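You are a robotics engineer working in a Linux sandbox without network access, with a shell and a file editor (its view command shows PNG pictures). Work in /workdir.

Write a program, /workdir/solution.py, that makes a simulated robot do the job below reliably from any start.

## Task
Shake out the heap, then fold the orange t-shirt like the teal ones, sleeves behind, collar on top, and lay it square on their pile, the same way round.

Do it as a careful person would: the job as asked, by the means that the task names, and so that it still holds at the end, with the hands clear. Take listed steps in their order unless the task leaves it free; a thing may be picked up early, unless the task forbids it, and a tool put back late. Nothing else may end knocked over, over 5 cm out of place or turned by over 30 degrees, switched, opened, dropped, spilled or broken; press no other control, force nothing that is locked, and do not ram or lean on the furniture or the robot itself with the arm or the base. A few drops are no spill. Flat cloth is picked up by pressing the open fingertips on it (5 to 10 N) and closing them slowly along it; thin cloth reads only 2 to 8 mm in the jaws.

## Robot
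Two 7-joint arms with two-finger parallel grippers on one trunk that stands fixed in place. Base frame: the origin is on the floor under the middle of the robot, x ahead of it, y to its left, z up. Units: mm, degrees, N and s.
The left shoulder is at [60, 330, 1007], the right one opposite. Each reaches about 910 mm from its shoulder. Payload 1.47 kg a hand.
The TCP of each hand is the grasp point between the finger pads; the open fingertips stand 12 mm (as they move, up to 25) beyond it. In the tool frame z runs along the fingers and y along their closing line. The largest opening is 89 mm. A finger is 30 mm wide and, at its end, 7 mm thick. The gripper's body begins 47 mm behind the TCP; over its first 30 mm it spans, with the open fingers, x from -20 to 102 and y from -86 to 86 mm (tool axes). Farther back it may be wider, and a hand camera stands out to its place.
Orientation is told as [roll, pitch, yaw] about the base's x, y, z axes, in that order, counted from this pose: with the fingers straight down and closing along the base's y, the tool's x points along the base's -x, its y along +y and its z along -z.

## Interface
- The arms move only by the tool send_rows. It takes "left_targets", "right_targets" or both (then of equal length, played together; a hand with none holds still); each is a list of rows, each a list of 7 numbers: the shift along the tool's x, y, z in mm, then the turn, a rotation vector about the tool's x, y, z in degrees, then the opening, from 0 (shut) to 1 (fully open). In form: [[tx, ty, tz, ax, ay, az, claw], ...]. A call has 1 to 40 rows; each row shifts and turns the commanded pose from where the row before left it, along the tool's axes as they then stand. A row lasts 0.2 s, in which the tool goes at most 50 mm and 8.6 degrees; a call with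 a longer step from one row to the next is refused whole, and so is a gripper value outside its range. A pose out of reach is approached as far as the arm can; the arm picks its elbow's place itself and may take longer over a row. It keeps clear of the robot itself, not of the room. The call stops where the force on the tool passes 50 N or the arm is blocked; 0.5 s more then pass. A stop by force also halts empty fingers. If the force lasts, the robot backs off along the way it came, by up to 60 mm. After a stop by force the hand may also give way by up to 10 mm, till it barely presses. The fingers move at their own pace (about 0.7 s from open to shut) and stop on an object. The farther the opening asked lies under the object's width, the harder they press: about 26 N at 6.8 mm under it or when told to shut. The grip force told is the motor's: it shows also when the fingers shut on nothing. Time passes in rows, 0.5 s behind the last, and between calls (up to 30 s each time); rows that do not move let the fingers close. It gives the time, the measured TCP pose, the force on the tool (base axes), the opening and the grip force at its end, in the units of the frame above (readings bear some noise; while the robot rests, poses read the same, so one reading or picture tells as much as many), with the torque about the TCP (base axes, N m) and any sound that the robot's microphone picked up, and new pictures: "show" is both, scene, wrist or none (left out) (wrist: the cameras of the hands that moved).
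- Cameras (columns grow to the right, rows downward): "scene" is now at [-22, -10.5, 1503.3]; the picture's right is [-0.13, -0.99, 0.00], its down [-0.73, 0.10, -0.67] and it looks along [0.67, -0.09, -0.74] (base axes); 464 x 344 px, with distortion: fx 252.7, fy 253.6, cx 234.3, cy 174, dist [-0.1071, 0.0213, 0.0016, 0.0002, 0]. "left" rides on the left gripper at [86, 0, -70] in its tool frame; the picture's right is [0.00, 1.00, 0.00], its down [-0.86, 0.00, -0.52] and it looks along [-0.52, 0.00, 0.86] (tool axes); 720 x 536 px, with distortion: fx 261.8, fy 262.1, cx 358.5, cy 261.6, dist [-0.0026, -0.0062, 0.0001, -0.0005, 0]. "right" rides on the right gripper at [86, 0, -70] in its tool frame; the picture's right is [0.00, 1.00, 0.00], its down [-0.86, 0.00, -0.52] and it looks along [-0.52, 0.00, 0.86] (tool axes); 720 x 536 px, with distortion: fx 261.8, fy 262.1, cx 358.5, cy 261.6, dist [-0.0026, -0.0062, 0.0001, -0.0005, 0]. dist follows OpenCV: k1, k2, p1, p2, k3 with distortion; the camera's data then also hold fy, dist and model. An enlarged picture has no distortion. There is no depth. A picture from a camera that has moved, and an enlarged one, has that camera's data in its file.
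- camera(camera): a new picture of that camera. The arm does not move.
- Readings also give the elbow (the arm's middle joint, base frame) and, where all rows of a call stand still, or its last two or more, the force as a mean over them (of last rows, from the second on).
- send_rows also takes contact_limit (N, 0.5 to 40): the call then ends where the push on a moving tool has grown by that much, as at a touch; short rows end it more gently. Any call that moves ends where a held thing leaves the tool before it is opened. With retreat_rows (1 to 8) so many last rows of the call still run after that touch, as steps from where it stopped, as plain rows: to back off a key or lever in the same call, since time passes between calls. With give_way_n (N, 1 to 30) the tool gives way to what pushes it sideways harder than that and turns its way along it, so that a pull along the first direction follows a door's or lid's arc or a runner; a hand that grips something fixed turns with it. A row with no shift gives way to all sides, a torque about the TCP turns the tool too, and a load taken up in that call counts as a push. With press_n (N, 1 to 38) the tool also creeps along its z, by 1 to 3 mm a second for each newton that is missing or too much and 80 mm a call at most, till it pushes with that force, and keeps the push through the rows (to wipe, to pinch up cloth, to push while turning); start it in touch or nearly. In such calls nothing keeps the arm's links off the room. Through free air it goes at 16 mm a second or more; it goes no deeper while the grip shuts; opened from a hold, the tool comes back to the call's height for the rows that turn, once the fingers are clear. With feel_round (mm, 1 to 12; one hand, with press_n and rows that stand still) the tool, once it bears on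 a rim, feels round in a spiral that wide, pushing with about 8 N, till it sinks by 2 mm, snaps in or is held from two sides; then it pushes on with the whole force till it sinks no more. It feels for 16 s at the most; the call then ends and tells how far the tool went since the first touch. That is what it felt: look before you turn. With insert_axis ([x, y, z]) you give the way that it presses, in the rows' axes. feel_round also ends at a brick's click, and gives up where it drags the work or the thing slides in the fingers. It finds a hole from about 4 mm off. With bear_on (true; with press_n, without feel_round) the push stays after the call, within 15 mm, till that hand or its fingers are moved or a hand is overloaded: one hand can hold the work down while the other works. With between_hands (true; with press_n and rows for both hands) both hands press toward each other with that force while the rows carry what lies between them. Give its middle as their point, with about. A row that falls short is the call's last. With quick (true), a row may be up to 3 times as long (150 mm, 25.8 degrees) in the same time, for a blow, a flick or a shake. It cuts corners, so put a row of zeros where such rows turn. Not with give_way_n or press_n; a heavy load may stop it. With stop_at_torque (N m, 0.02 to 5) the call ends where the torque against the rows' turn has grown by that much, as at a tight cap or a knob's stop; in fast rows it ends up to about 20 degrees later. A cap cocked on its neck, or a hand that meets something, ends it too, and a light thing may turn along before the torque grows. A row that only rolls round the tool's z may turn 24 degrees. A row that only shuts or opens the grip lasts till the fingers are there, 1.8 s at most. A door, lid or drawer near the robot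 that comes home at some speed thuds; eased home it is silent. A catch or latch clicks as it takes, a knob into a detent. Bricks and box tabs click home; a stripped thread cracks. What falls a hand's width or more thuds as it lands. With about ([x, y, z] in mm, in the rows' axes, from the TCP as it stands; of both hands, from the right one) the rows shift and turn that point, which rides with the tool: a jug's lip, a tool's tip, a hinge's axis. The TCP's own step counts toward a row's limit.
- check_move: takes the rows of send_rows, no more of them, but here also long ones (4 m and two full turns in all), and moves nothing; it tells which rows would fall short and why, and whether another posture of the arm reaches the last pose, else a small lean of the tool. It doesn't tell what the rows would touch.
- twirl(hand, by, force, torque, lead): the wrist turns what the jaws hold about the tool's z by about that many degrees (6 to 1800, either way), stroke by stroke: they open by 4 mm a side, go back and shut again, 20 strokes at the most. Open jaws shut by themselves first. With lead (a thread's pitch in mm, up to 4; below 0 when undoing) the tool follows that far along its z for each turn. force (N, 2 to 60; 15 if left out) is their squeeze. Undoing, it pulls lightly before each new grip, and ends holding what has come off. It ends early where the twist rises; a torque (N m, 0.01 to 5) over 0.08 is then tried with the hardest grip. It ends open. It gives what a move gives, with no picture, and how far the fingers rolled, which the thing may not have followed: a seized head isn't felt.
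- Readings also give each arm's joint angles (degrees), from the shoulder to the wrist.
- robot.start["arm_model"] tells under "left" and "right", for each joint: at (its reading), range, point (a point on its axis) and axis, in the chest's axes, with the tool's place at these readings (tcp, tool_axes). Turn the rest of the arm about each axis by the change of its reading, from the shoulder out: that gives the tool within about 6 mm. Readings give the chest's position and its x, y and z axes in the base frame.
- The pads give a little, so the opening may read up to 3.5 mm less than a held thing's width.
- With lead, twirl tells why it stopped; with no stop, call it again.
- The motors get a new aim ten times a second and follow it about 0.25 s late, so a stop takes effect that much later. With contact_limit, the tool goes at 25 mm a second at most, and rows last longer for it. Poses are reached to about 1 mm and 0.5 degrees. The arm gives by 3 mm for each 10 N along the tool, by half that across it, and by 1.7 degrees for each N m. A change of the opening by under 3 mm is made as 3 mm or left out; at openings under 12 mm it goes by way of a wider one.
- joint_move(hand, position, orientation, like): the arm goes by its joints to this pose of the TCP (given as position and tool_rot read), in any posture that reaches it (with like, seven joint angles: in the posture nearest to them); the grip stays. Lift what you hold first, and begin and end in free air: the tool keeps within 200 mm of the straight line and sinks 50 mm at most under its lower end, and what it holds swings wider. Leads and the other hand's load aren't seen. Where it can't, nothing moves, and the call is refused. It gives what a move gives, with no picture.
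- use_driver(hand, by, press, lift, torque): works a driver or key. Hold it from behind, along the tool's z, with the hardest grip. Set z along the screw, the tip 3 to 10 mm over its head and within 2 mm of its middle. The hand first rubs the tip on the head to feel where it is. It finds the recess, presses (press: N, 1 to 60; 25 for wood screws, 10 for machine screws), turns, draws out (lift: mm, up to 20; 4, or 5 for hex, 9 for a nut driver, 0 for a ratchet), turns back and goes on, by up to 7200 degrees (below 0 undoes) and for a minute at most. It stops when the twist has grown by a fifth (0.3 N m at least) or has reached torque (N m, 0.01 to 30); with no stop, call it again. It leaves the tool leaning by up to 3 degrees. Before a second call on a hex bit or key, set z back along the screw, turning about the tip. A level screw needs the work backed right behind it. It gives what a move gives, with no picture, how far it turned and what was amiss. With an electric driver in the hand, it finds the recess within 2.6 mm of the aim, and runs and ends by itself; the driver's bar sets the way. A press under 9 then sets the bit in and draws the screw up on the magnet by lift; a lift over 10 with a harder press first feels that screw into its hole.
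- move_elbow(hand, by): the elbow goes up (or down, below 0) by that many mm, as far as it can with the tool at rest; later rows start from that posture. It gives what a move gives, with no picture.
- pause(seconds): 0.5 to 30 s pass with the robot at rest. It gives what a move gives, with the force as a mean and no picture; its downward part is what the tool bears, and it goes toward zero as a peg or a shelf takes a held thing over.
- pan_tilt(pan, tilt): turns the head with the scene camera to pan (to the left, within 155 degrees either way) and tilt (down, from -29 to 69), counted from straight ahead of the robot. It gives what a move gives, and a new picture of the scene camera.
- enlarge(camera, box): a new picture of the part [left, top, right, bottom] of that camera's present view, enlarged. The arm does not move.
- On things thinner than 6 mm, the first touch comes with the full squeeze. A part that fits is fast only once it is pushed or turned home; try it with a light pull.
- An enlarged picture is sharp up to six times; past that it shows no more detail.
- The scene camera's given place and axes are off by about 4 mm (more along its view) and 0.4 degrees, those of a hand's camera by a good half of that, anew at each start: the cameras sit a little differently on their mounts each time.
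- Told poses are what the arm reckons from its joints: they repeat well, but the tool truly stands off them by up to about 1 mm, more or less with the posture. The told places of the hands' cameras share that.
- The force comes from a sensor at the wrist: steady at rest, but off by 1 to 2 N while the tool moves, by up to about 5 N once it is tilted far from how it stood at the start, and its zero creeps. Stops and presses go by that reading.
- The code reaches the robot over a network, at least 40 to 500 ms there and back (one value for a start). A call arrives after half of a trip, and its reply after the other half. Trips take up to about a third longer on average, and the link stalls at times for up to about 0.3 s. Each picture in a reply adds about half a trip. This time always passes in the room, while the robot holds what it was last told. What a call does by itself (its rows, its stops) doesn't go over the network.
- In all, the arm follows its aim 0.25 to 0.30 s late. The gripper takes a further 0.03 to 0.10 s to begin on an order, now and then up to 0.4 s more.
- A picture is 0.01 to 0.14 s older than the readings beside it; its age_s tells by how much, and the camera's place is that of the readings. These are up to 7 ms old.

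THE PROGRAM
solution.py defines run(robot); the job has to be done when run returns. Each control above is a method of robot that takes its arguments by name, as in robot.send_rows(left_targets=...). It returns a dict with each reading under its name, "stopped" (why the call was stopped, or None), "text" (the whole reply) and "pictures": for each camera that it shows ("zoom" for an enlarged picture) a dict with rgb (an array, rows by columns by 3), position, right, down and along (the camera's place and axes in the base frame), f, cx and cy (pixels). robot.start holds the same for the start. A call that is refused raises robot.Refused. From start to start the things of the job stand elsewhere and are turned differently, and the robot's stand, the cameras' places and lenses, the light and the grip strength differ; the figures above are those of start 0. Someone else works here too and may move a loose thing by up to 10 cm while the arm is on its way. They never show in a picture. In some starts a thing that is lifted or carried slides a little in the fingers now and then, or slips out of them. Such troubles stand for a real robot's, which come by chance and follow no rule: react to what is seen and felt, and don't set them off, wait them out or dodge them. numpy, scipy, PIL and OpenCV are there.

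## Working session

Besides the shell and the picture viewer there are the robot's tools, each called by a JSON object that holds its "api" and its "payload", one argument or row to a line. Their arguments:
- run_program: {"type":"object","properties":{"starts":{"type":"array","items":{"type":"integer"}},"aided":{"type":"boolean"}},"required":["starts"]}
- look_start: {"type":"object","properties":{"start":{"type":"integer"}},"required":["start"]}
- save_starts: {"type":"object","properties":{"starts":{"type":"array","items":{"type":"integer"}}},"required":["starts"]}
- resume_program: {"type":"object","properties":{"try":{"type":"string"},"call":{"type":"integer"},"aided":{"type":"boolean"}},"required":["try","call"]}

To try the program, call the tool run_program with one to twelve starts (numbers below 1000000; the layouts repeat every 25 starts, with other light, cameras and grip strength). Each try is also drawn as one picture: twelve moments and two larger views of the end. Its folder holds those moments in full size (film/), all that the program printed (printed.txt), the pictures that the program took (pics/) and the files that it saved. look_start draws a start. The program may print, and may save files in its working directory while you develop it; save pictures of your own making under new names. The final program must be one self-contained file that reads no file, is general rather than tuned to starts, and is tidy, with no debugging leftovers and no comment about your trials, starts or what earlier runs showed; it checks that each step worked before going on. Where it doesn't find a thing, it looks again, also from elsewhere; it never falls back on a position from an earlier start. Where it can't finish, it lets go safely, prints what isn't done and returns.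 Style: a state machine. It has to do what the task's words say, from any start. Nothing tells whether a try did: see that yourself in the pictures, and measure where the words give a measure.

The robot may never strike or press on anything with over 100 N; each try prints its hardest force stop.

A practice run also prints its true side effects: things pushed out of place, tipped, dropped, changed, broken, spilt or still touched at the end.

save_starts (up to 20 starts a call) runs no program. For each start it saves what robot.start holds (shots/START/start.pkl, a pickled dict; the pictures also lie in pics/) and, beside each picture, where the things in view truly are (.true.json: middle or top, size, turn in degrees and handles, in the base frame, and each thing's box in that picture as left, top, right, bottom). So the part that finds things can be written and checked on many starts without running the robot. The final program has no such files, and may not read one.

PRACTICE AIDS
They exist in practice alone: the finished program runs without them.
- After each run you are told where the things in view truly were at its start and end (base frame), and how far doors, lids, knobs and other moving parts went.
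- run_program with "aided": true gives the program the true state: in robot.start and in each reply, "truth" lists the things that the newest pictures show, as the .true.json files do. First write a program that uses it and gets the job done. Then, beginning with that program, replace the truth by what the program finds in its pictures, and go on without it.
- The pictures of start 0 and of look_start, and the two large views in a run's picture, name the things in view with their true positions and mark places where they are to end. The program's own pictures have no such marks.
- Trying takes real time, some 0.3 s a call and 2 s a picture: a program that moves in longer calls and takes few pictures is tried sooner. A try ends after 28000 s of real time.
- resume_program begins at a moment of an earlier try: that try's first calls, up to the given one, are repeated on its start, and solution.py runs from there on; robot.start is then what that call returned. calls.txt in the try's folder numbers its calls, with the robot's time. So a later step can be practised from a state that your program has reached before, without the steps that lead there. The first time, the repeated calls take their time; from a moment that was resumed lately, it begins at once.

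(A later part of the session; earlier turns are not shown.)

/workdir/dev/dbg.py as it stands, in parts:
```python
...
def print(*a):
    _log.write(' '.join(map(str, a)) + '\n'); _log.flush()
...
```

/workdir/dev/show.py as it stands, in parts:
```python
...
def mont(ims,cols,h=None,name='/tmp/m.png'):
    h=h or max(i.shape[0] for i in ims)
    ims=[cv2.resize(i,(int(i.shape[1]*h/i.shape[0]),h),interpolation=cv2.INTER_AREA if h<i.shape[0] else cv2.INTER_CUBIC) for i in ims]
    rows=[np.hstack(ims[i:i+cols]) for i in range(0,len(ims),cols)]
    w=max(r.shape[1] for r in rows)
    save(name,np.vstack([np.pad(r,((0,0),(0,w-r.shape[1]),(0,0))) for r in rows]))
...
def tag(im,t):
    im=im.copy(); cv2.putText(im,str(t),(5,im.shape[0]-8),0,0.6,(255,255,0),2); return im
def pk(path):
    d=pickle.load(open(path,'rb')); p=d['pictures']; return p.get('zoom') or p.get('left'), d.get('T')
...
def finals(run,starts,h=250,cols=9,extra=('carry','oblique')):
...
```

```bash
cd /workdir; ls runs | tail -30; grep -h FINAL runs/017_start*/log.txt | cut -c1-330; ls runs/017_start47; cat runs/017_start47/log.txt | cut -c1-220
```

```text
015_start37
015_start38
015_start39
015_start40
015_start45
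015_start47
016_start25
016_start30
016_start32
016_start33
016_start35
016_start37
016_start38
016_start39
016_start40
016_start45
016_start47
016_start48
017_start25
017_start26
017_start27
017_start30
017_start32
017_start33
017_start35
017_start37
017_start38
017_start39
017_start45
017_start47
FINAL (-108, -88) (-108, 93) (97, -88) (100, 92) w 181 180 neck (103, 0) own (46, 33) (53, -87) (28, -2) (38, -5) top 822.0 size None
FINAL (-134, -75) (-114, 82) (70, -117) (74, 113) w 157 230 neck (91, -11) own (77, 53) (32, -46) (36, -16) (52, 0) top 818.0 size None
FINAL (-113, -73) (-111, 86) (89, -97) (95, 103) w 159 200 neck (107, 4) own (55, 16) (32, -81) (52, -31) (35, -4) top 823.0 size None
FINAL (-109, -89) (-110, 78) (103, -91) (97, 89) w 167 180 neck (101, -5) own (76, 48) (49, -46) (41, -26) (30, 10) top 822.0 size None
FINAL (-106, -83) (-106, 91) (98, -112) (96, 95) w 174 207 neck (110, 6) own (41, 48) (45, -65) (52, -15) (27, 6) top 821.0 size None
FINAL (-109, -97) (-108, 91) (105, -86) (85, 105) w 188 191 neck (103, -1) own (67, 50) (32, -40) (20, 0) (32, 15) top 824.0 size None
FINAL (-110, -86) (-111, 81) (97, -97) (97, 91) w 167 188 neck (104, 8) own (59, 30) (23, -37) (31, -27) (31, 8) top 822.0 size None
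FINAL (-107, -83) (-112, 77) (97, -94) (92, 97) w 160 191 neck (105, 1) own (77, 46) (57, -48) (30, -18) (25, 15) top 822.0 size None
FINAL (-107, -80) (-108, 81) (92, -97) (91, 96) w 161 193 neck (102, 9) own (63, 69) (72, -57) (40, -15) (36, 12) top 821.0 size None
FINAL (-106, -84) (-103, 85) (103, -95) (102, 88) w 169 183 neck (106, 0) own (88, 47) (47, -45) (29, 8) (32, -26) top 822.0 size None
FINAL (-108, -78) (-104, 89) (100, -98) (90, 102) w 167 200 neck (110, 3) own (68, 35) (34, -38) (46, -18) (34, 4) top 819.0 size None
01_survey.pkl
02_survey.pkl
03_shake_out.pkl
04_spread.pkl
05_tuck.pkl
06_tuck.pkl
07_sight_pile.pkl
08_sight_pile.pkl
09_sight_pile.pkl
10_carry.pkl
11_final.pkl
12_second.pkl
13_oblique.pkl
calls.txt
film
film.png
log.txt
pics
printed.txt
solution.py
47 {}
== survey table 734.0999999999999
#1 park<survey t=3.9 w=3 l [600, 219, 949] op88.8 F[-0.2, -0.2, 0.0] e304 q[11, 15, 0, 96, 0, 68, 11] | r [432, -166, 999] op88.8 F[0.0, 0.1, -0.2] e-367 q[49, -15, -23, 122, -6, 72, -150]
     T [[562, -45, 741], [634, -36, 741], [690, -139, 741], [586, 36, 741]] [725.0, -63.0, 745.0] 0.21 851.0
#2 park<survey t=8.0 w=6 l [600, 220, 949] op88.8 F[-0.2, -0.3, 0.0] e305 q[11, 15, 0, 96, 0, 68, 11] | r [600, -220, 950] op88.8 F[0.0, 0.2, -0.2] e-304 q[11, 15, 0, 96, 0, 68, 11]
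     T [[562, -45, 741], [634, -36, 741], [690, -139, 741], [586, 36, 741]] [725.0, -63.0, 745.0] 0.21 851.0
#3 pictures_from<pictures_from<overview t=9.8 w=9 l [610, 50, 1143] op88.8 F[0.6, 0.3, -0.8] e264 q[26, 17, 6, 66, -11, 80, 32] | r [599, -220, 950] op88.8 F[0.1, -0.1, -0.6] e-304 q[11, 15, 0, 96, 0, 68, 11]
     T [[562, -45, 741], [634, -36, 741], [690, -139, 741], [586, 36, 741]] [725.0, -63.0, 745.0] 0.21 851.0
#5 pictures_from<pictures_from<closeup t=12.8 w=14 l [625, 349, 1025] op88.8 F[0.3, 0.4, 0.1] e331 q[5, 1, -7, 107, 1, 52, -2] | r [599, -220, 950] op88.8 F[0.0, 0.1, -0.3] e-304 q[11, 15, 0, 96, 0, 68, 11]
     T [[562, -45, 741], [634, -36, 741], [690, -139, 741], [586, 36, 741]] [725.0, -63.0, 745.0] 0.21 851.0
   surface_height 742.0999999999999
   surface_height 777.0999999999999
   edge 449.0 lane 9.0 table 742.0999999999999 pile_top 781.0999999999999
   find_pile Pile(frame=Frame(origin=array([667.43, 354.26]), along=array([0.98, 0.19])), length=223.0, width=184.0)
== shake_out table 742.0999999999999
   find_ends [array([ 693.48, -139.62]), array([580.06,  44.39])]
#7 take_ends<shake_out t=16.6 w=21 l [540, 210, 942] op37.2 F[-0.1, 0.0, 0.0] e312 q[13, 4, 0, 111, 0, 63, 14] | r [600, -220, 949] op88.8 F[0.1, 0.2, -0.3] e-304 q[11, 15, 0, 96, 0, 68, 11]
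     T [[562, -45, 741], [634, -36, 741], [690, -139, 741], [586, 36, 741]] [725.0, -63.0, 745.0] 0.21 851.0
#8 take<take_ends<shake_out t=18.4 w=23 l [540, 210, 942] op37.2 F[-0.3, 0.1, -0.1] e312 q[13, 4, 0, 111, 0, 63, 13] | r [694, -139, 884] op36.8 F[-0.1, 0.3, -0.2] e-264 q[16, 42, 1, 66, 0, 71, 17]
     T [[562, -45, 741], [634, -36, 741], [690, -139, 741], [586, 36, 741]] [725.0, -63.0, 745.0] 0.21 851.0
   still [ 693.48 -139.62] 0.84 0.04
#9 pinch<take<take_ends t=20.7 w=28 l [540, 210, 942] op37.2 F[-0.2, 0.2, 0.0] e312 q[13, 4, 0, 111, 0, 63, 13] | r [694, -140, 763] op36.8 F[0.0, -0.2, -0.2] e-258 q[16, 49, 1, 74, -1, 56, 17]
     T [[562, -45, 741], [634, -36, 741], [690, -139, 741], [586, 36, 741]] [725.0, -63.0, 745.0] 0.21 851.0
#10 pinch<take<take_ends<shake_out t=22.0 w=35 l [540, 210, 942] op37.2 F[-0.2, 0.3, -0.1] e312 q[13, 4, 0, 111, 0, 63, 13] | r [694, -140, 753] op36.8 F[0.0, 0.1, 0.1] e-258 q[16, 50, 1, 74, -1, 55, 17]
     T [[562, -45, 741], [634, -36, 741], [691, -138, 741], [586, 36, 741]] [725.0, -63.0, 745.0] 0.2 851.0
#11 pinch<take<take_ends<shake_out t=23.3 w=43 l [540, 210, 942] op37.2 F[-0.1, 0.2, -0.2] e312 q[13, 4, 0, 111, 0, 63, 13] | r [694, -140, 744] op36.8 F[-0.3, 0.0, 1.3] e-257 q[16, 51, 1, 74, -1, 54, 17]
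     T [[562, -45, 741], [634, -36, 741], [691, -138, 741], [586, 36, 741]] [725.0, -63.0, 745.0] 0.21 851.0
#12 pinch<take<take_ends<shake_out t=24.6 w=52 l [540, 210, 942] op37.2 F[0.0, 0.3, -0.3] e312 q[13, 4, 0, 111, 0, 63, 13] | r [695, -139, 743] op37.2 F[-1.6, 0.0, 5.5] e-258 q[15, 51, 1, 74, 0, 54, 17]
     T [[562, -45, 741], [634, -36, 741], [692, -137, 741], [586, 36, 741]] [725.0, -63.0, 745.0] 0.2 851.0
#13 pinch<take<take_ends<shake_out t=26.5 w=70 l [539, 210, 942] op37.2 F[0.0, 0.2, -0.1] e312 q[13, 4, 0, 111, 0, 63, 13] | r [696, -132, 743] op2.8 F[0.1, -0.1, 6.4] e-254 q[16, 51, 1, 73, -1, 54, 17]
     T [[562, -45, 741], [635, -38, 741], [692, -133, 741], [586, 36, 741]] [726.0, -63.0, 745.0] 0.2 850.0
#14 take_ends<shake_out t=27.8 w=82 l [540, 210, 942] op37.2 F[-0.1, -0.1, 0.0] e312 q[13, 4, 0, 111, 0, 63, 13] | r [650, -158, 766] op2.8 F[-0.2, 0.0, -0.1] e-269 q[15, 39, 1, 90, 0, 49, 16]
     T [[561, -44, 741], [635, -49, 741], [647, -159, 763], [586, 36, 741]] [726.0, -66.0, 744.0] 0.22 845.0
#15 take<take_ends<shake_out t=29.4 w=96 l [580, 44, 883] op37.2 F[-0.2, -0.3, -0.5] e253 q[23, 26, 5, 91, -2, 62, 30] | r [651, -158, 766] op2.8 F[-0.2, -0.2, -0.1] e-269 q[15, 39, 1, 90, 0, 49, 16]
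     T [[561, -44, 741], [635, -49, 741], [648, -159, 763], [586, 36, 741]] [726.0, -66.0, 744.0] 0.22 845.0
   still [580.06  44.39] 0.98 0.02
#16 pinch<take<take_ends t=31.6 w=113 l [580, 45, 763] op37.2 F[-0.2, -0.2, -0.2] e237 q[24, 36, 5, 97, -4, 46, 31] | r [651, -158, 766] op2.8 F[-0.1, -0.1, 0.0] e-269 q[15, 39, 1, 90, 0, 49, 16]
     T [[561, -44, 741], [635, -49, 741], [648, -158, 763], [586, 36, 741]] [726.0, -66.0, 744.0] 0.22 845.0
#17 pinch<take<take_ends<shake_out t=32.9 w=124 l [580, 45, 754] op37.2 F[-0.3, -0.1, 0.1] e236 q[24, 37, 5, 97, -4, 45, 31] | r [651, -158, 766] op2.8 F[0.1, -0.1, -0.1] e-269 q[15, 39, 1, 90, 0, 49, 16]
     T [[561, -44, 741], [635, -49, 741], [648, -158, 763], [586, 36, 741]] [726.0, -66.0, 744.0] 0.22 845.0
#18 pinch<take<take_ends<shake_out t=34.2 w=136 l [580, 45, 746] op37.2 F[-0.4, 0.0, 1.9] e234 q[24, 37, 5, 97, -4, 44, 31] | r [651, -158, 766] op2.8 F[-0.1, -0.1, 0.0] e-269 q[15, 39, 1, 90, 0, 49, 16]
     T [[561, -44, 741], [635, -49, 741], [648, -158, 763], [586, 36, 741]] [726.0, -66.0, 744.0] 0.22 845.0
#19 pinch<take<take_ends<shake_out t=35.5 w=152 l [581, 44, 745] op37.2 F[-1.5, -0.4, 5.5] e235 q[24, 38, 5, 97, -4, 44, 31] | r [651, -158, 766] op2.8 F[-0.1, -0.2, -0.2] e-269 q[15, 39, 1, 90, 0, 49, 16]
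     T [[561, -44, 741], [635, -49, 741], [648, -158, 764], [587, 36, 741]] [726.0, -66.0, 744.0] 0.22 845.0
#20 pinch<take<take_ends<shake_out t=37.4 w=172 l [582, 38, 745] op2.5 F[-0.9, 0.7, 7.2] e231 q[25, 38, 5, 96, -4, 44, 32] | r [651, -158, 766] op2.8 F[0.1, -0.1, 0.0] e-269 q[15, 39, 1, 90, 0, 49, 16]
     T [[561, -43, 741], [635, -49, 741], [647, -158, 764], [593, 39, 740]] [726.0, -66.0, 744.0] 0.22 843.0
#21 lift_and_shake<shake_out t=41.3 w=207 l [618, 106, 1196] op2.5 F[0.1, 0.5, 0.3] e285 q[21, 13, 3, 64, -4, 82, 24] | r [622, -105, 1199] op2.8 F[0.1, -1.2, -0.5] e-283 q[20, 14, 3, 62, -4, 83, 23]
     T [[654, 126, 863], [613, -111, 888], [620, -105, 1196], [626, 105, 1190]] [695.0, -73.0, 1037.0] 0.18 1214.0
#22 lift_and_shake<shake_out t=48.0 w=250 l [619, 241, 1197] op2.5 F[-0.1, -1.1, -0.1] e318 q[10, 4, -2, 76, 1, 79, 8] | r [622, -240, 1200] op2.8 F[0.1, 0.5, -0.3] e-318 q[9, 5, -1, 74, 2, 80, 8]
     T [[617, 119, 912], [599, -168, 930], [620, -240, 1197], [627, 239, 1190]] [617.0, -2.0, 1124.0] 0.17 1218.0
#23 lift_and_shake<shake_out t=49.3 w=261 l [619, 238, 1281] op2.5 F[0.3, -0.9, 0.3] e314 q[11, 6, -1, 62, -1, 84, 9] | r [620, -237, 1281] op2.8 F[0.3, -0.7, -0.6] e-314 q[11, 6, 0, 62, -2, 84, 10]
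     T [[621, 120, 992], [600, -168, 1008], [618, -238, 1278], [628, 236, 1276]] [620.0, -1.0, 1203.0] 0.16 1297.0
#24 lift_and_shake<shake_out t=51.5 w=277 l [620, 238, 1181] op2.5 F[0.1, -0.7, 0.2] e324 q[11, -3, -1, 91, -2, 64, 10] | r [620, -238, 1181] op2.8 F[0.3, -0.7, -0.4] e-324 q[10, -3, 0, 91, -2, 64, 10]
     T [[619, 122, 893], [599, -167, 908], [619, -238, 1177], [629, 237, 1176]] [619.0, -1.0, 1104.0] 0.16 1198.0
   find_hanging Hanging(depth=308.0, middle=-19.75706792015805, print_seen=False)
#25 draw_out<shake_out t=56.8 w=311 l [479, 203, 748] op2.5 F[0.4, -0.1, 0.0] e297 q[19, 11, -2, 144, -9, 14, 26] | r [479, -240, 748] op2.8 F[0.2, -0.5, 0.3] e-308 q[13, 9, -1, 146, -8, 13, 19]
     T [[765, 120, 750], [749, -181, 742], [477, -240, 745], [487, 203, 741]] [569.0, -27.0, 746.0] 0.66 774.0
#26 release<draw_out<shake_out t=58.9 w=325 l [471, 203, 837] op26.8 F[-0.1, 0.0, -0.4] e321 q[19, -4, 0, 144, -6, 31, 23] | r [471, -240, 837] op26.0 F[-0.1, -0.7, 0.0] e-326 q[13, -6, 0, 146, -4, 30, 16]
     T [[765, 120, 750], [749, -181, 742], [476, -251, 755], [487, 200, 741]] [569.0, -26.0, 746.0] 0.68 772.0
== look table 740.400647308605
#27 park<look t=60.6 w=329 l [600, 220, 921] op26.8 F[-0.1, 0.0, -0.2] e300 q[14, 16, -2, 99, 0, 63, 10] | r [471, -240, 837] op26.5 F[0.1, -0.7, -0.2] e-326 q[13, -6, 0, 146, -4, 30, 16]
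     T [[765, 120, 750], [749, -181, 742], [476, -251, 755], [487, 200, 741]] [569.0, -26.0, 746.0] 0.68 772.0
#28 park<look t=63.2 w=330 l [600, 220, 921] op26.8 F[-0.1, -0.4, -0.2] e300 q[14, 16, -2, 99, 0, 63, 11] | r [600, -220, 920] op26.5 F[-0.2, -0.3, -0.2] e-303 q[11, 16, 0, 99, 0, 64, 11]
     T [[765, 120, 750], [749, -181, 742], [476, -251, 755], [487, 200, 741]] [569.0, -26.0, 746.0] 0.68 772.0
#29 pictures_from<pictures_from<overview t=65.5 w=333 l [610, 50, 1150] op88.8 F[-0.1, 0.3, 0.3] e260 q[28, 18, 3, 64, -10, 81, 31] | r [600, -220, 920] op26.5 F[-0.3, -0.1, 0.2] e-303 q[11, 16, 0, 99, 0, 64, 11]
     T [[765, 120, 750], [749, -181, 742], [476, -251, 755], [487, 200, 741]] [569.0, -26.0, 746.0] 0.68 772.0
   find_front None
   find_hem Hem(corners=[array([ 745.35, -169.71]), array([758.11, 108.8 ])], inward=array([-1.  ,  0.04]))
== spread table 740.400647308605
#31 take<spread t=69.8 w=340 l [760, 98, 811] op31.2 F[0.0, 0.4, 0.8] e267 q[13, 59, -3, 52, 25, 63, 99] | r [745, -164, 808] op32.5 F[-0.8, 0.1, -0.1] e-298 q[3, 57, 15, 54, -6, 67, -73]
     T [[765, 120, 750], [749, -181, 742], [476, -251, 755], [487, 200, 741]] [569.0, -26.0, 746.0] 0.68 772.0
   still [759.68  96.77] 0.95 0.02
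   still [ 745.63 -163.42] 0.65 0.06
#32 pinch<take<spread t=72.8 w=349 l [759, 97, 755] op31.2 F[-0.4, 0.4, 0.8] e264 q[13, 63, -2, 53, 25, 57, 97] | r [746, -163, 750] op32.5 F[-0.7, 0.0, -0.2] e-297 q[4, 61, 14, 55, -6, 62, -73]
     T [[765, 120, 750], [748, -186, 743], [476, -251, 755], [487, 200, 741]] [569.0, -26.0, 746.0] 0.68 772.0
#33 pinch<take<spread t=74.2 w=356 l [760, 94, 748] op31.2 F[0.1, 0.6, 1.2] e263 q[13, 64, -2, 52, 25, 57, 97] | r [747, -162, 743] op32.5 F[-1.1, -0.8, 4.5] e-296 q[4, 62, 14, 55, -7, 61, -73]
     T [[765, 120, 750], [747, -187, 746], [476, -251, 755], [487, 200, 741]] [569.0, -26.0, 746.0] 0.67 772.0
#34 pinch<take<spread t=75.4 w=361 l [760, 93, 747] op31.2 F[-0.4, 1.0, 4.1] e263 q[14, 64, -2, 52, 25, 57, 97] | r [747, -162, 743] op32.5 F[-1.3, -0.6, 6.3] e-296 q[4, 62, 14, 55, -7, 61, -73]
     T [[765, 118, 749], [747, -187, 746], [476, -251, 755], [487, 200, 741]] [569.0, -26.0, 746.0] 0.67 772.0
#35 pinch<take<spread t=77.1 w=373 l [747, 92, 747] op2.5 F[1.3, 1.0, 5.7] e262 q[14, 60, -1, 60, 26, 54, 96] | r [734, -161, 744] op2.5 F[0.5, -0.2, 6.2] e-301 q[3, 58, 14, 64, -7, 56, -72]
     T [[745, 112, 747], [734, -181, 749], [476, -252, 754], [490, 199, 741]] [570.0, -26.0, 746.0] 0.66 772.0
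#36 lift_and_shake<spread t=81.2 w=400 l [618, 115, 1193] op2.5 F[0.1, 0.3, -0.2] e276 q[34, 12, -14, 66, 0, 81, 110] | r [617, -114, 1194] op2.5 F[0.2, -1.2, -0.4] e-297 q[8, 12, 17, 66, -8, 81, -64]
     T [[617, 134, 1200], [616, -135, 1200], [639, -137, 846], [655, 171, 863]] [631.0, -6.0, 779.0] 0.16 1207.0
#37 lift_and_shake<spread t=83.5 w=411 l [618, 142, 1193] op2.5 F[0.1, -1.3, -0.1] e287 q[32, 10, -15, 69, 0, 80, 107] | r [617, -141, 1195] op2.5 F[0.2, 0.3, -0.5] e-305 q[6, 10, 16, 70, -6, 80, -68]
     T [[616, 161, 1200], [616, -162, 1201], [629, -174, 849], [621, 184, 864]] [616.0, -4.0, 789.0] 0.13 1207.0
#38 lift_and_shake<spread t=84.7 w=417 l [621, 139, 1280] op2.5 F[0.5, -0.3, 0.3] e293 q[33, 7, -14, 64, -2, 78, 109] | r [620, -139, 1280] op2.5 F[0.5, -0.9, -0.7] e-305 q[6, 7, 16, 64, -7, 78, -67]
     T [[617, 159, 1286], [618, -160, 1284], [640, -162, 932], [630, 182, 947]] [623.0, -3.0, 873.0] 0.13 1290.0
#39 lift_and_shake<spread t=87.0 w=431 l [620, 139, 1182] op2.5 F[0.2, -0.1, 0.5] e316 q[33, -1, -12, 92, -5, 58, 112] | r [620, -139, 1181] op2.5 F[0.0, -1.0, -0.2] e-312 q[4, -1, 15, 92, -5, 58, -68]
     T [[617, 159, 1187], [618, -160, 1186], [645, -157, 833], [635, 188, 849]] [617.0, -3.0, 773.0] 0.13 1192.0
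   find_hanging Hanging(depth=430.0, middle=-1.3410577756758888, print_seen=False)
#40 draw_out<spread t=94.1 w=473 l [455, 148, 749] op2.5 F[0.1, -1.2, 0.2] e275 q[36, 10, -10, 145, -7, 15, 123] | r [455, -130, 749] op2.5 F[0.2, 0.6, 0.1] e-294 q[11, 12, 14, 142, -23, 18, -42]
     T [[455, 167, 756], [455, -150, 755], [759, -163, 741], [736, 215, 743]] [855.0, 12.0, 742.0] 0.86 776.0
#41 release<draw_out<spread t=96.5 w=483 l [423, 148, 839] op26.5 F[-0.1, 0.0, 0.1] e335 q[39, -9, -11, 148, -12, 32, 128] | r [422, -130, 839] op26.8 F[-0.1, -0.8, 0.0] e-311 q[12, -7, 19, 146, -4, 32, -55]
     T [[434, 166, 752], [440, -144, 754], [759, -163, 741], [736, 215, 743]] [855.0, 12.0, 742.0] 0.88 776.0
== look table 740.400647308605
#42 park<look t=98.6 w=486 l [423, 149, 839] op26.5 F[0.1, 0.1, -0.1] e335 q[39, -9, -11, 147, -12, 32, 128] | r [600, -220, 921] op26.8 F[0.0, 0.2, -0.2] e-304 q[11, 16, 0, 99, 0, 64, 11]
     T [[435, 166, 752], [440, -144, 754], [759, -163, 741], [736, 215, 743]] [855.0, 12.0, 742.0] 0.88 776.0
< truncated 164 characters >, 16, 0, 99, 0, 64, 11]
     T [[435, 166, 752], [440, -144, 754], [759, -163, 741], [736, 215, 743]] [855.0, 12.0, 742.0] 0.88 776.0
#44 pictures_from<pictures_from<overview t=103.9 w=491 l [610, 50, 1150] op88.8 F[0.4, 0.2, -0.2] e262 q[27, 18, 5, 65, -11, 81, 32] | r [600, -220, 921] op26.8 F[0.1, -0.1, -0.2] e-304 q[11, 16, 0, 99, 0, 64, 11]
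     T [[435, 166, 752], [440, -144, 754], [759, -163, 741], [736, 215, 743]] [855.0, 12.0, 742.0] 0.88 776.0
   find_front Frame(origin=array([699.77,  13.15]), along=array([1.  , 0.01]))
   strip [-159, -158, -159, -160, -159, -159, -158, -156, -164, -185, -190, -145, -123] [159, 159, 159, 160, 161, 160, 161, 161, 193, 206, 190, 165, 129]
== tuck table 740.400647308605
#46 take<tuck t=107.9 w=497 l [473, -70, 815] op31.2 F[0.1, 0.9, 0.5] e209 q[57, 19, -6, 121, -64, 28, 106] | r [842, -62, 813] op32.0 F[0.8, -2.2, 0.0] e-219 q[23, 63, -5, 51, -11, 36, 29]
     T [[435, 166, 752], [440, -144, 754], [759, -163, 741], [736, 215, 743]] [855.0, 12.0, 742.0] 0.88 776.0
   still [842.35 -62.02] 0.73 0.01
   still [473.4  -69.17] 0.68 0.02
#47 pinch<take<tuck t=110.3 w=503 l [474, -69, 757] op31.2 F[0.3, 1.0, 0.2] e178 q[58, 28, -9, 119, -72, 25, 117] | r [843, -62, 756] op32.0 F[0.5, -2.3, -0.2] e-217 q[23, 69, -6, 51, -11, 29, 31]
     T [[435, 166, 752], [440, -144, 754], [759, -163, 741], [736, 215, 743]] [855.0, 12.0, 742.0] 0.88 776.0
#48 pinch<take<tuck t=111.6 w=510 l [479, -68, 751] op31.2 F[-0.4, 0.5, 2.9] e174 q[58, 29, -9, 118, -73, 24, 117] | r [848, -62, 750] op32.0 F[-0.2, -2.3, 2.5] e-218 q[23, 72, -6, 47, -11, 30, 30]
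     T [[434, 165, 752], [441, -144, 754], [758, -164, 741], [736, 215, 743]] [857.0, 14.0, 742.0] 0.89 776.0
#49 pinch<take<tuck t=112.9 w=516 l [481, -69, 751] op31.5 F[-1.2, 1.0, 5.7] e173 q[58, 29, -9, 118, -73, 24, 117] | r [850, -61, 750] op32.0 F[-0.5, -2.3, 4.5] e-218 q[23, 73, -5, 46, -11, 31, 30]
     T [[434, 164, 753], [443, -144, 754], [757, -164, 741], [736, 215, 743]] [858.0, 15.0, 742.0] 0.89 776.0
#50 pinch<take<tuck t=114.6 w=525 l [483, -65, 751] op3.5 F[0.1, -0.9, 7.1] e175 q[58, 29, -10, 119, -75, 23, 119] | r [853, -54, 750] op2.8 F[-1.3, -3.2, 7.2] e-217 q[23, 75, -5, 41, -10, 33, 30]
     T [[433, 150, 754], [445, -125, 753], [757, -165, 741], [735, 215, 743]] [859.0, 7.0, 742.0] 0.85 775.0
#51 tuck t=119.9 w=563 l [477, -80, 753] op3.5 F[0.3, 1.3, 2.4] e173 q[56, 30, -7, 117, -71, 26, 116] | r [852, -71, 753] op2.8 F[0.7, -1.4, 3.7] e-218 q[23, 70, -7, 51, -11, 27, 32]
     T [[435, 139, 752], [442, -35, 739], [767, -30, 741], [736, 214, 744]] [857.0, -11.0, 742.0] 0.69 768.0
#52 release<tuck t=122.4 w=579 l [477, -100, 843] op26.5 F[0.7, 1.1, 0.5] e207 q[54, 20, -1, 115, -57, 34, 100] | r [852, -93, 839] op27.2 F[0.8, -2.7, 0.0] e-231 q[22, 59, -6, 58, -11, 31, 28]
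     T [[437, 136, 753], [444, -36, 740], [768, -35, 741], [743, 212, 744]] [858.0, -18.0, 742.0] 0.69 767.0
== look table 740.400647308605
#53 park<look t=125.0 w=581 l [600, 220, 920] op26.5 F[-0.1, -0.5, -0.5] e303 q[12, 16, 0, 99, 0, 63, 11] | r [852, -92, 839] op27.2 F[0.9, -2.5, 0.0] e-231 q[22, 59, -6, 57, -11, 31, 28]
     T [[437, 136, 753], [444, -36, 740], [768, -35, 741], [743, 212, 744]] [858.0, -18.0, 742.0] 0.69 767.0
#54 park<look t=126.7 w=582 l [600, 220, 920] op26.5 F[-0.1, -0.2, -0.2] e302 q[12, 16, 0, 99, 0, 63, 11] | r [600, -220, 921] op27.2 F[0.0, -0.2, 0.3] e-304 q[10, 16, 0, 99, 0, 63, 11]
     T [[437, 136, 753], [444, -36, 740], [768, -35, 741], [743, 212, 744]] [858.0, -18.0, 742.0] 0.69 767.0
#55 pictures_from<pictures_from<overview t=128.8 w=585 l [610, 51, 1150] op88.8 F[0.0, 0.3, -0.5] e263 q[26, 17, 5, 65, -11, 81, 31] | r [600, -220, 920] op27.2 F[0.0, -0.3, 0.3] e-304 q[10, 16, 0, 99, 0, 63, 11]
     T [[437, 136, 753], [444, -36, 740], [768, -35, 741], [743, 212, 744]] [858.0, -18.0, 742.0] 0.69 767.0
   find_front Frame(origin=array([707.69, -11.26]), along=array([ 1.  , -0.01]))
   strip [-90, -88, -85, -84, -82, -81, -80, -80, -79, -78, -79, -80, -79] [150, 152, 152, 153, 155, 156, 157, 158, 210, 227, 207, 175, 130]
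== tuck table 740.400647308605
#57 take<tuck t=134.0 w=591 l [840, 68, 813] op30.8 F[0.4, 0.8, 0.2] e229 q[20, 63, 0, 52, -16, 37, 30] | r [474, 77, 815] op32.0 F[1.0, -2.5, 0.0] e-204 q[57, 20, -7, 120, -62, 29, 106]
     T [[437, 136, 753], [444, -36, 740], [768, -35, 741], [743, 212, 744]] [858.0, -18.0, 742.0] 0.69 767.0
   still [840.08  69.09] 0.79 0.03
   still [473.42  78.67] 0.66 0.0
#58 pinch<take<tuck t=137.0 w=600 l [840, 70, 757] op30.8 F[0.3, 0.7, 0.1] e227 q[21, 68, -1, 51, -16, 32, 31] | r [473, 79, 757] op32.0 F[1.1, -2.8, -0.1] e-173 q[59, 29, -9, 118, -70, 25, 116]
     T [[437, 136, 753], [444, -36, 740], [768, -35, 741], [743, 212, 744]] [858.0, -17.0, 742.0] 0.69 767.0
#59 pinch<take<tuck t=138.3 w=607 l [845, 69, 750] op30.8 F[-0.1, 0.8, 1.2] e226 q[20, 71, -1, 47, -16, 33, 31] | r [478, 80, 751] op32.0 F[0.6, -2.5, 2.1] e-169 q[59, 30, -9, 117, -71, 24, 116]
     T [[439, 134, 752], [444, -35, 741], [768, -35, 741], [746, 211, 745]] [858.0, -18.0, 742.0] 0.69 765.0
#60 pinch<take<tuck t=140.3 w=618 l [848, 69, 750] op30.8 F[-1.4, 1.0, 4.9] e227 q[20, 72, -1, 45, -15, 34, 30] | r [481, 80, 750] op30.8 F[0.5, -2.8, 6.2] e-167 q[59, 30, -9, 116, -70, 24, 116]
     T [[442, 132, 752], [444, -34, 740], [768, -35, 741], [749, 210, 746]] [860.0, -19.0, 742.0] 0.69 764.0
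#61 pinch<take<tuck t=142.0 w=628 l [850, 63, 749] op3.2 F[-0.6, 2.0, 6.9] e224 q[21, 75, -1, 40, -15, 36, 30] | r [483, 76, 751] op4.5 F[0.6, -0.7, 7.3] e-169 q[59, 30, -10, 117, -72, 24, 117]
     T [[441, 112, 752], [445, -29, 741], [769, -35, 741], [769, 206, 749]] [861.0, -13.0, 742.0] 0.67 761.0
#62 tuck t=147.3 w=669 l [850, 80, 752] op2.8 F[0.1, -0.5, 3.8] e230 q[20, 69, -2, 51, -15, 28, 31] | r [477, 91, 754] op3.2 F[0.7, -3.3, 2.7] e-167 q[58, 31, -7, 115, -69, 27, 115]
     T [[436, 61, 741], [448, -18, 741], [770, -34, 741], [766, 28, 741]] [861.0, 6.0, 742.0] 0.49 770.0
#63 release<tuck t=149.7 w=686 l [850, 101, 839] op26.0 F[0.4, 0.7, 0.3] e244 q[18, 58, 0, 57, -14, 33, 27] | r [478, 111, 842] op26.5 F[1.0, -2.5, 0.3] e-199 q[55, 22, -1, 113, -56, 35, 100]
     T [[436, 65, 738], [448, -18, 741], [771, -33, 741], [766, 29, 741]] [861.0, 11.0, 742.0] 0.51 770.0
== look table 740.400647308605
#64 park<look t=152.3 w=689 l [850, 101, 839] op26.0 F[0.6, 0.7, 0.2] e244 q[18, 58, 0, 57, -14, 33, 27] | r [600, -220, 921] op26.5 F[0.1, 0.1, 0.2] e-303 q[12, 16, 0, 99, 0, 64, 11]
     T [[436, 65, 738], [448, -18, 741], [771, -33, 741], [766, 29, 741]] [861.0, 11.0, 742.0] 0.51 770.0
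#65 park<look t=154.1 w=691 l [600, 220, 921] op26.0 F[-0.2, 0.2, 0.0] e303 q[11, 16, 0, 99, 0, 64, 11] | r [600, -220, 921] op26.5 F[-0.2, 0.0, 0.1] e-303 q[12, 16, 0, 99, 0, 63, 11]
     T [[436, 65, 738], [448, -18, 741], [771, -33, 741], [766, 29, 741]] [861.0, 11.0, 742.0] 0.51 770.0
#66 pictures_from<pictures_from<overview t=157.1 w=695 l [610, 50, 1149] op88.8 F[0.3, 0.4, -0.2] e263 q[26, 18, 6, 65, -11, 81, 31] | r [600, -220, 921] op26.5 F[0.0, 0.1, 0.5] e-303 q[12, 16, 0, 99, 0, 63, 11]
     T [[436, 65, 738], [448, -18, 741], [771, -33, 741], [766, 29, 741]] [861.0, 11.0, 742.0] 0.51 770.0
   find_front Frame(origin=array([711.81,  13.95]), along=array([1.  , 0.01]))
   strip [-90, -92, -92, -92, -91, -90, -91, -90, -88, -87, -86, -86, -87] [99, 96, 93, 92, 91, 89, 85, 83, 82, 82, 82, 81, 84]
NEED 48 lacking 58
== nudge table 740.400647308605
NEED 48 lacking 58
#68 nudge t=161.8 w=701 l [708, 496, 801] op0.0 F[-0.3, 0.0, -1.1] e365 q[-4, 49, -15, 69, 13, 63, 79] | r [600, -220, 921] op26.5 F[0.1, 0.1, 0.2] e-303 q[12, 16, 0, 99, 0, 63, 11]
     T [[436, 65, 738], [448, -18, 741], [771, -33, 741], [766, 29, 741]] [861.0, 11.0, 742.0] 0.51 770.0
#69 nudge t=167.8 w=710 l [723, 426, 748] op0.0 F[0.2, 0.2, -0.3] e338 q[1, 53, -14, 70, 13, 57, 85] | r [600, -220, 921] op26.5 F[-0.2, 0.0, 0.1] e-303 q[12, 16, 0, 99, 0, 63, 11]
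     T [[436, 65, 738], [448, -18, 741], [771, -33, 741], [766, 29, 741]] [861.0, 11.0, 742.0] 0.51 770.0
#70 nudge t=169.6 w=713 l [719, 445, 889] op0.0 F[0.1, -0.6, 0.0] e348 q[0, 45, -16, 61, 11, 74, 85] | r [600, -220, 921] op26.5 F[-0.3, 0.1, 0.4] e-303 q[12, 16, 0, 99, 0, 63, 11]
     T [[436, 65, 738], [448, -18, 741], [771, -33, 741], [766, 29, 741]] [861.0, 11.0, 742.0] 0.51 770.0
== sight_pile table 740.400647308605
#71 pictures_from<pictures_from<overview t=173.1 w=717 l [610, 50, 1149] op88.8 F[0.5, 0.2, 0.0] e262 q[27, 17, 4, 65, -11, 81, 31] | r [600, -220, 921] op26.5 F[0.1, 0.2, 0.0] e-303 q[12, 16, 0, 99, 0, 63, 11]
     T [[436, 65, 738], [448, -18, 741], [771, -33, 741], [766, 29, 741]] [861.0, 11.0, 742.0] 0.51 770.0
PILE [660.0, 319.0, 771.0] -93.0
#73 pictures_from<pictures_from<closeup t=175.9 w=722 l [620, 338, 1031] op88.8 F[0.4, 0.6, 0.2] e331 q[7, 0, -8, 108, 0, 53, -1] | r [600, -220, 921] op26.5 F[-0.2, 0.3, 0.1] e-303 q[12, 16, 0, 99, 0, 63, 11]
     T [[436, 65, 738], [448, -18, 741], [771, -33, 741], [766, 29, 741]] [861.0, 11.0, 742.0] 0.51 770.0
PILE [660.0, 319.0, 771.0] -93.0
   find_pile Pile(frame=Frame(origin=array([661.04, 320.02]), along=array([ 1.  , -0.03])), length=225.0, width=183.0)
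   edge 439.0 lane 9.0 table 740.400647308605 pile_top 779.400647308605
== look table 740.400647308605
#75 park<look t=177.5 w=724 l [620, 339, 1031] op88.8 F[0.0, 0.4, 0.1] e331 q[7, 0, -8, 108, 0, 53, -1] | r [600, -220, 921] op26.5 F[-0.2, 0.1, 0.3] e-303 q[12, 16, 0, 99, 0, 63, 11]
     T [[436, 65, 738], [448, -18, 741], [771, -33, 741], [766, 29, 741]] [861.0, 11.0, 742.0] 0.51 770.0
#76 park<look t=178.7 w=726 l [600, 219, 920] op88.8 F[-0.2, -0.8, -0.5] e300 q[13, 16, -2, 99, 0, 63, 11] | r [600, -220, 921] op26.5 F[-0.2, 0.0, 0.3] e-303 q[12, 16, 0, 99, 0, 63, 11]
     T [[436, 65, 738], [448, -18, 741], [771, -33, 741], [766, 29, 741]] [861.0, 11.0, 742.0] 0.51 770.0
#77 pictures_from<pictures_from<overview t=180.8 w=729 l [610, 52, 1151] op88.5 F[0.4, 0.5, -0.4] e262 q[28, 17, 3, 65, -10, 81, 31] | r [600, -220, 921] op26.5 F[0.0, 0.1, 0.1] e-303 q[12, 16, 0, 99, 0, 63, 11]
     T [[436, 65, 738], [448, -18, 741], [771, -33, 741], [766, 29, 741]] [861.0, 11.0, 742.0] 0.51 770.0
   find_front Frame(origin=array([711.72,  14.  ]), along=array([1.  , 0.01]))
   strip [-90, -91, -92, -92, -91, -92, -91, -90, -88, -87, -86, -86, -87] [98, 96, 93, 92, 91, 88, 85, 83, 82, 82, 82, 81, 84]
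NEED -2 lacking -2
== stack table 740.400647308605
#79 take<stack t=185.2 w=737 l [640, 80, 832] op53.2 F[-0.1, -0.1, 0.5] e245 q[25, 34, -5, 87, 12, 55, 103] | r [640, -59, 833] op53.5 F[-0.7, 0.0, 0.5] e-234 q[28, 36, -7, 84, 13, 56, 104]
     T [[436, 65, 738], [448, -18, 741], [771, -33, 741], [766, 29, 741]] [861.0, 11.0, 742.0] 0.51 770.0
   still [639.38  80.47] 0.98 0.02
   still [640.1 -59.2] 0.85 0.02
#80 pinch<take<stack t=187.8 w=744 l [639, 80, 751] op53.2 F[-0.1, 0.3, 0.3] e235 q[24, 42, -4, 90, 14, 45, 101] | r [640, -59, 750] op53.5 F[-0.5, 0.3, 0.5] e-223 q[27, 44, -6, 86, 15, 47, 102]
     T [[436, 65, 738], [448, -18, 741], [771, -33, 741], [766, 29, 741]] [861.0, 11.0, 742.0] 0.51 770.0
#81 pinch<take<stack t=189.1 w=756 l [640, 79, 744] op53.5 F[-1.3, 0.5, 4.0] e234 q[24, 43, -4, 89, 14, 45, 101] | r [640, -58, 742] op53.5 F[-0.8, -0.5, 3.2] e-222 q[27, 44, -5, 86, 15, 46, 102]
     T [[437, 64, 739], [449, -18, 742], [771, -33, 741], [766, 29, 741]] [861.0, 11.0, 742.0] 0.51 770.0
#82 pinch<take<stack t=190.3 w=769 l [640, 79, 743] op54.0 F[-2.0, 1.5, 7.5] e234 q[24, 43, -4, 89, 14, 45, 101] | r [641, -57, 741] op54.0 F[-1.4, -1.4, 7.1] e-222 q[27, 45, -6, 86, 15, 46, 102]
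     T [[437, 64, 739], [449, -18, 742], [771, -33, 741], [766, 29, 741]] [861.0, 11.0, 742.0] 0.51 770.0
#83 pinch<take<stack t=197.8 w=875 l [648, 78, 746] op8.0 F[-1.6, 0.5, 7.1] e234 q[24, 44, -4, 87, 14, 46, 101] | r [648, -56, 744] op7.5 F[-3.0, 0.1, 8.2] e-222 q[27, 46, -5, 84, 15, 47, 102]
     T [[465, 68, 742], [477, -16, 742], [759, -33, 741], [755, 29, 742]] [848.0, 8.0, 742.0] 0.46 775.0
#84 stack t=201.5 w=918 l [706, 82, 1059] op7.2 F[-0.2, -0.2, 1.2] e292 q[9, 35, 3, 55, 25, 77, 99] | r [707, -60, 1057] op6.8 F[-1.2, 1.3, -0.3] e-283 q[12, 36, 1, 54, 26, 76, 99]
     T [[710, 45, 884], [688, -13, 889], [698, -11, 903], [695, 8, 928]] [745.0, 12.0, 863.0] 0.11 1088.0
   CARRY [[696.0, 45.0, 884.0], [670.0, -14.0, 891.0], [681.0, -12.0, 904.0], [681.0, 8.0, 929.0]]
#87 lay_on_pile<lay_on_pile<stack t=208.1 w=979 l [751, 388, 1018] op7.2 F[0.0, 0.5, 1.1] e352 q[-4, 21, -11, 91, 51, 48, 54] | r [746, 246, 1017] op6.5 F[0.8, -2.6, -1.2] e-148 q[42, 57, -4, 50, -7, 13, 147]
     T [[751, 354, 840], [729, 285, 846], [742, 290, 863], [725, 323, 879]] [776.0, 311.0, 823.0] 0.11 1044.0
#88 lay_on_pile<lay_on_pile<stack t=212.8 w=1036 l [570, 394, 797] op7.2 F[0.5, 0.9, 0.9] e337 q[-2, 12, -1, 134, 99, 10, -9] | r [565, 251, 797] op6.5 F[1.0, -2.4, 0.6] e-86 q[69, 55, -22, 72, -16, 30, 167]
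     T [[729, 351, 793], [691, 278, 792], [705, 298, 784], [695, 322, 788]] [771.0, 317.0, 783.0] 0.29 819.0
#89 release<lay_on_pile<lay_on_pile t=215.6 w=1061 l [525, 396, 886] op30.8 F[0.2, 1.2, 0.5] e331 q[-5, -10, -1, 149, 59, 13, 28] | r [520, 253, 887] op30.8 F[0.5, -2.1, 0.2] e-95 q[83, 46, -35, 80, -4, 36, 159]
     T [[730, 351, 792], [692, 279, 792], [705, 298, 783], [695, 322, 787]] [771.0, 317.0, 783.0] 0.3 819.0
== inspect table 740.400647308605
#90 park<inspect t=219.4 w=1064 l [525, 396, 886] op30.8 F[0.4, 0.8, 0.5] e331 q[-5, -10, -1, 149, 59, 13, 28] | r [600, -220, 921] op30.8 F[0.3, -0.1, 0.5] e-300 q[14, 16, -2, 99, 0, 64, 11]
     T [[730, 351, 792], [692, 279, 792], [705, 298, 783], [695, 322, 787]] [771.0, 317.0, 783.0] 0.3 819.0
#91 pictures_from<pictures_from<closeup t=222.7 w=1069 l [621, 320, 1029] op88.8 F[0.0, 0.2, -0.1] e329 q[-8, 0, 10, 108, 0, 53, 1] | r [600, -220, 921] op30.8 F[0.3, -0.1, 0.3] e-300 q[14, 16, -2, 99, 0, 64, 11]
     T [[730, 351, 792], [692, 279, 792], [705, 298, 783], [695, 322, 787]] [771.0, 317.0, 783.0] 0.3 819.0
#93 pictures_from<pictures_from<closeup t=224.1 w=1072 l [682, 270, 1032] op88.8 F[0.0, 0.6, 0.0] e328 q[-4, 13, 12, 91, -5, 57, 9] | r [600, -220, 921] op30.8 F[-0.1, -0.1, 0.0] e-300 q[14, 16, -2, 99, 0, 64, 11]
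     T [[730, 351, 792], [692, 279, 792], [705, 298, 783], [695, 322, 787]] [771.0, 317.0, 783.0] 0.3 819.0
FINAL (-108, -78) (-104, 89) (100, -98) (90, 102) w 167 200 neck (110, 3) own (68, 35) (34, -38) (46, -18) (34, 4) top 819.0 size None
   find_front Frame(origin=array([616.11, 324.67]), along=array([ 1.  , -0.04]))
The shirt lies folded on the pile, within 14 mm of its edges.
#96 finish t=226.2 w=1075 l [681, 270, 1031] op88.8 F[-0.1, 0.3, 0.1] e328 q[-4, 13, 12, 92, -5, 57, 9] | r [600, -220, 921] op35.5 F[0.1, -0.1, 0.1] e-300 q[14, 16, -2, 99, 0, 64, 11]
     T [[730, 351, 792], [692, 279, 792], [705, 298, 783], [695, 322, 787]] [771.0, 317.0, 783.0] 0.3 819.0
```

```bash
cd /workdir/dev; python3 - <<'E'
from show import *
finals('017',[25,27,32,33,35,37,38,39,47],h=250,cols=6,extra=('oblique',))
import re
for r in ('016','017'):
    for f in sorted(glob.glob(f'/workdir/runs/{r}_start*/log.txt')):
        L=open(f).read().split('\n'); st=None
        for l in L:
            if l.strip().startswith('strip'): st=l
            if l.startswith('FINAL'):
                a,b=eval(st.strip()[6:].replace('] [','],[')); print(f[14:25],a[::3],b[::3],l[6:75]); break
E
```

```text
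016_start25 [-89, -89, -91, -88, -88] [92, 89, 85, 85, 88] (-111, -88) (-106, 90) (101, -101) (109, 85) w 178 186 neck (112, -4)
016_start30 [-89, -89, -87, -86, -86] [94, 88, 84, 81, 84] (-107, -86) (-118, 83) (100, -99) (91, 99) w 169 198 neck (107, 3) ow
016_start32 [-90, -90, -90, -91, -91] [99, 87, 86, 83, 88] (-107, -88) (-110, 84) (106, -90) (85, 104) w 172 194 neck (109, -7) 
016_start33 [-84, -87, -86, -88, -94] [94, 87, 85, 85, 88] (-108, -89) (-115, 81) (106, -102) (95, 90) w 170 192 neck (108, 2) o
016_start35 [-87, -89, -90, -90, -93] [92, 88, 81, 81, 95] (-116, -86) (-108, 87) (104, -96) (100, 90) w 173 186 neck (109, -10)
016_start37 [-92, -85, -85, -84, -84] [90, 87, 87, 87, 93] (-111, -85) (-108, 83) (100, -103) (89, 95) w 168 198 neck (100, 3) o
016_start38 [-92, -90, -89, -91, -92] [95, 88, 85, 87, 91] (-109, -85) (-110, 84) (87, -104) (76, 102) w 169 206 neck (95, -7) o
016_start40 [-88, -89, -91, -92, -93] [95, 87, 83, 81, 92] (-101, -94) (-108, 87) (101, -90) (91, 112) w 181 202 neck (116, 17) 
016_start45 [-89, -90, -90, -93, -96] [91, 88, 85, 81, 85] (-105, -92) (-109, 84) (92, -106) (82, 99) w 176 205 neck (96, 0) own
016_start47 [-91, -91, -90, -90, -94] [100, 88, 83, 80, 87] (-115, -77) (-113, 85) (81, -123) (94, 91) w 162 214 neck (78, 0) own
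016_start48 [-88, -89, -88, -87, -86] [98, 86, 77, 77, 85] (-111, -87) (-115, 82) (101, -76) (104, 102) w 169 178 neck (111, 18)
017_start25 [-94, -91, -87, -84, -83] [98, 92, 86, 83, 87] (-108, -88) (-108, 93) (97, -88) (100, 92) w 181 180 neck (103, 0) ow
017_start26 [-85, -87, -90, -89, -88] [93, 86, 80, 78, 78] (-134, -75) (-114, 82) (70, -117) (74, 113) w 157 230 neck (91, -11) 
017_start27 [-86, -88, -87, -85, -82] [91, 86, 84, 81, 82] (-113, -73) (-111, 86) (89, -97) (95, 103) w 159 200 neck (107, 4) ow
017_start32 [-91, -87, -84, -83, -83] [91, 87, 85, 81, 85] (-109, -89) (-110, 78) (103, -91) (97, 89) w 167 180 neck (101, -5) o
017_start33 [-86, -93, -90, -85, -83] [96, 90, 87, 85, 84] (-106, -83) (-106, 91) (98, -112) (96, 95) w 174 207 neck (110, 6) ow
017_start35 [-96, -97, -95, -91, -87] [98, 93, 86, 77, 81] (-109, -97) (-108, 91) (105, -86) (85, 105) w 188 191 neck (103, -1) 
017_start37 [-91, -90, -90, -86, -87] [96, 89, 85, 82, 84] (-110, -86) (-111, 81) (97, -97) (97, 91) w 167 188 neck (104, 8) own
017_start38 [-95, -90, -88, -87, -88] [98, 88, 87, 83, 86] (-107, -83) (-112, 77) (97, -94) (92, 97) w 160 191 neck (105, 1) own
017_start39 [-90, -90, -89, -88, -86] [96, 86, 80, 77, 77] (-107, -80) (-108, 81) (92, -97) (91, 96) w 161 193 neck (102, 9) own
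017_start45 [-90, -87, -86, -84, -84] [94, 87, 86, 84, 87] (-106, -84) (-103, 85) (103, -95) (102, 88) w 169 183 neck (106, 0) o
017_start47 [-90, -92, -91, -87, -87] [98, 92, 85, 82, 84] (-108, -78) (-104, 89) (100, -98) (90, 102) w 167 200 neck (110, 3) o
```

View /tmp/m.png

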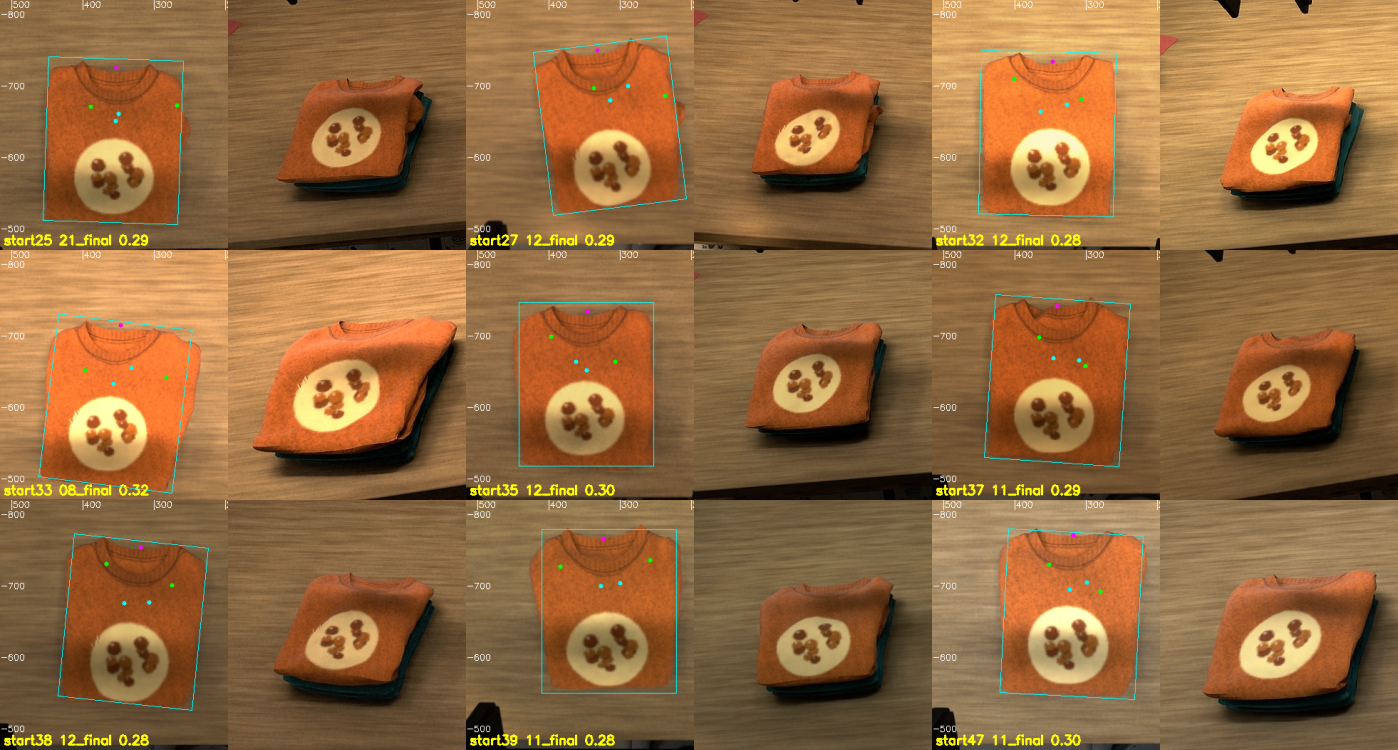

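```bash
cd /workdir/dev; cat v16.py; python3 - <<'E'
from show import *
ims=[]
for s in [33,39,26,27,25,32,45,35]:
    g=sorted(glob.glob(f'/workdir/runs/017_start{s}/*_carry.pkl')); r=pk(g[0] if s!=25 else g[-1])[0]['rgb']; w=r.shape[1]; ims.append(tag(np.ascontiguousarray(r[:,w//5:w-w//5]),s))
mont(ims,4,330)
E
grep -h CARRY ../runs/017_start{33,39,26,27,25,32,45,35}/log.txt
```

```text
LIMIT = 330; TRUST = True
SW = [(a, r, w) for a, r in ((60, 1), (60, 2), (100, 1), (100, 2), (150, 2), (150, 3)) for w in (0, 1, 2)]
def P(claw, press, roll, **k): return dict(STACK_CLAW=claw, STACK_BITE=13 + (claw - .45) * 40, STACK_PRESS=press, STACK_ROLL=roll, **k)
VARS = {39: dict(swings=SW), 47: dict(swings=SW[::-1]),
        25: P(.6, 7., 20.), 30: P(.6, 10., 20.), 32: P(.75, 7., 20.), 33: P(.75, 10., 20.), 35: P(.6, 10., 35.), 37: P(.75, 10., 35.), 40: P(.6, 10., 20., STACK_LEAN=2.), 45: P(.75, 7., 35., STACK_LEAN=2.),
        48: P(.45, 10., 35., STACK_LEAN=2.), 38: P(.6, 10., 20., STACK_INSET=17.)}
   CARRY [[659.0, 46.0, 888.0], [671.0, -36.0, 895.0], [671.0, -6.0, 893.0], [660.0, 10.0, 936.0]]
   CARRY [[687.0, 56.0, 857.0], [702.0, -31.0, 865.0], [710.0, -4.0, 899.0], [696.0, 25.0, 917.0]]
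   CARRY [[701.0, 55.0, 863.0], [683.0, -17.0, 888.0], [677.0, 2.0, 905.0], [676.0, 17.0, 917.0]]
   CARRY [[669.0, 40.0, 876.0], [689.0, -16.0, 878.0], [701.0, 0.0, 908.0], [670.0, 19.0, 923.0]]
   CARRY [[678.0, 51.0, 869.0], [668.0, -26.0, 882.0], [669.0, 4.0, 905.0], [695.0, 18.0, 935.0]]
   CARRY [[681.0, 28.0, 877.0], [689.0, -50.0, 881.0], [672.0, 4.0, 913.0], [697.0, -2.0, 927.0]]
   CARRY [[692.0, 54.0, 878.0], [679.0, -12.0, 889.0], [676.0, 0.0, 922.0], [693.0, 30.0, 943.0]]
   CARRY [[700.0, 55.0, 869.0], [687.0, -17.0, 882.0], [676.0, 27.0, 925.0], [704.0, 5.0, 951.0]]
   CARRY [[687.0, 53.0, 868.0], [657.0, -27.0, 899.0], [660.0, -7.0, 914.0], [671.0, 11.0, 915.0]]
```

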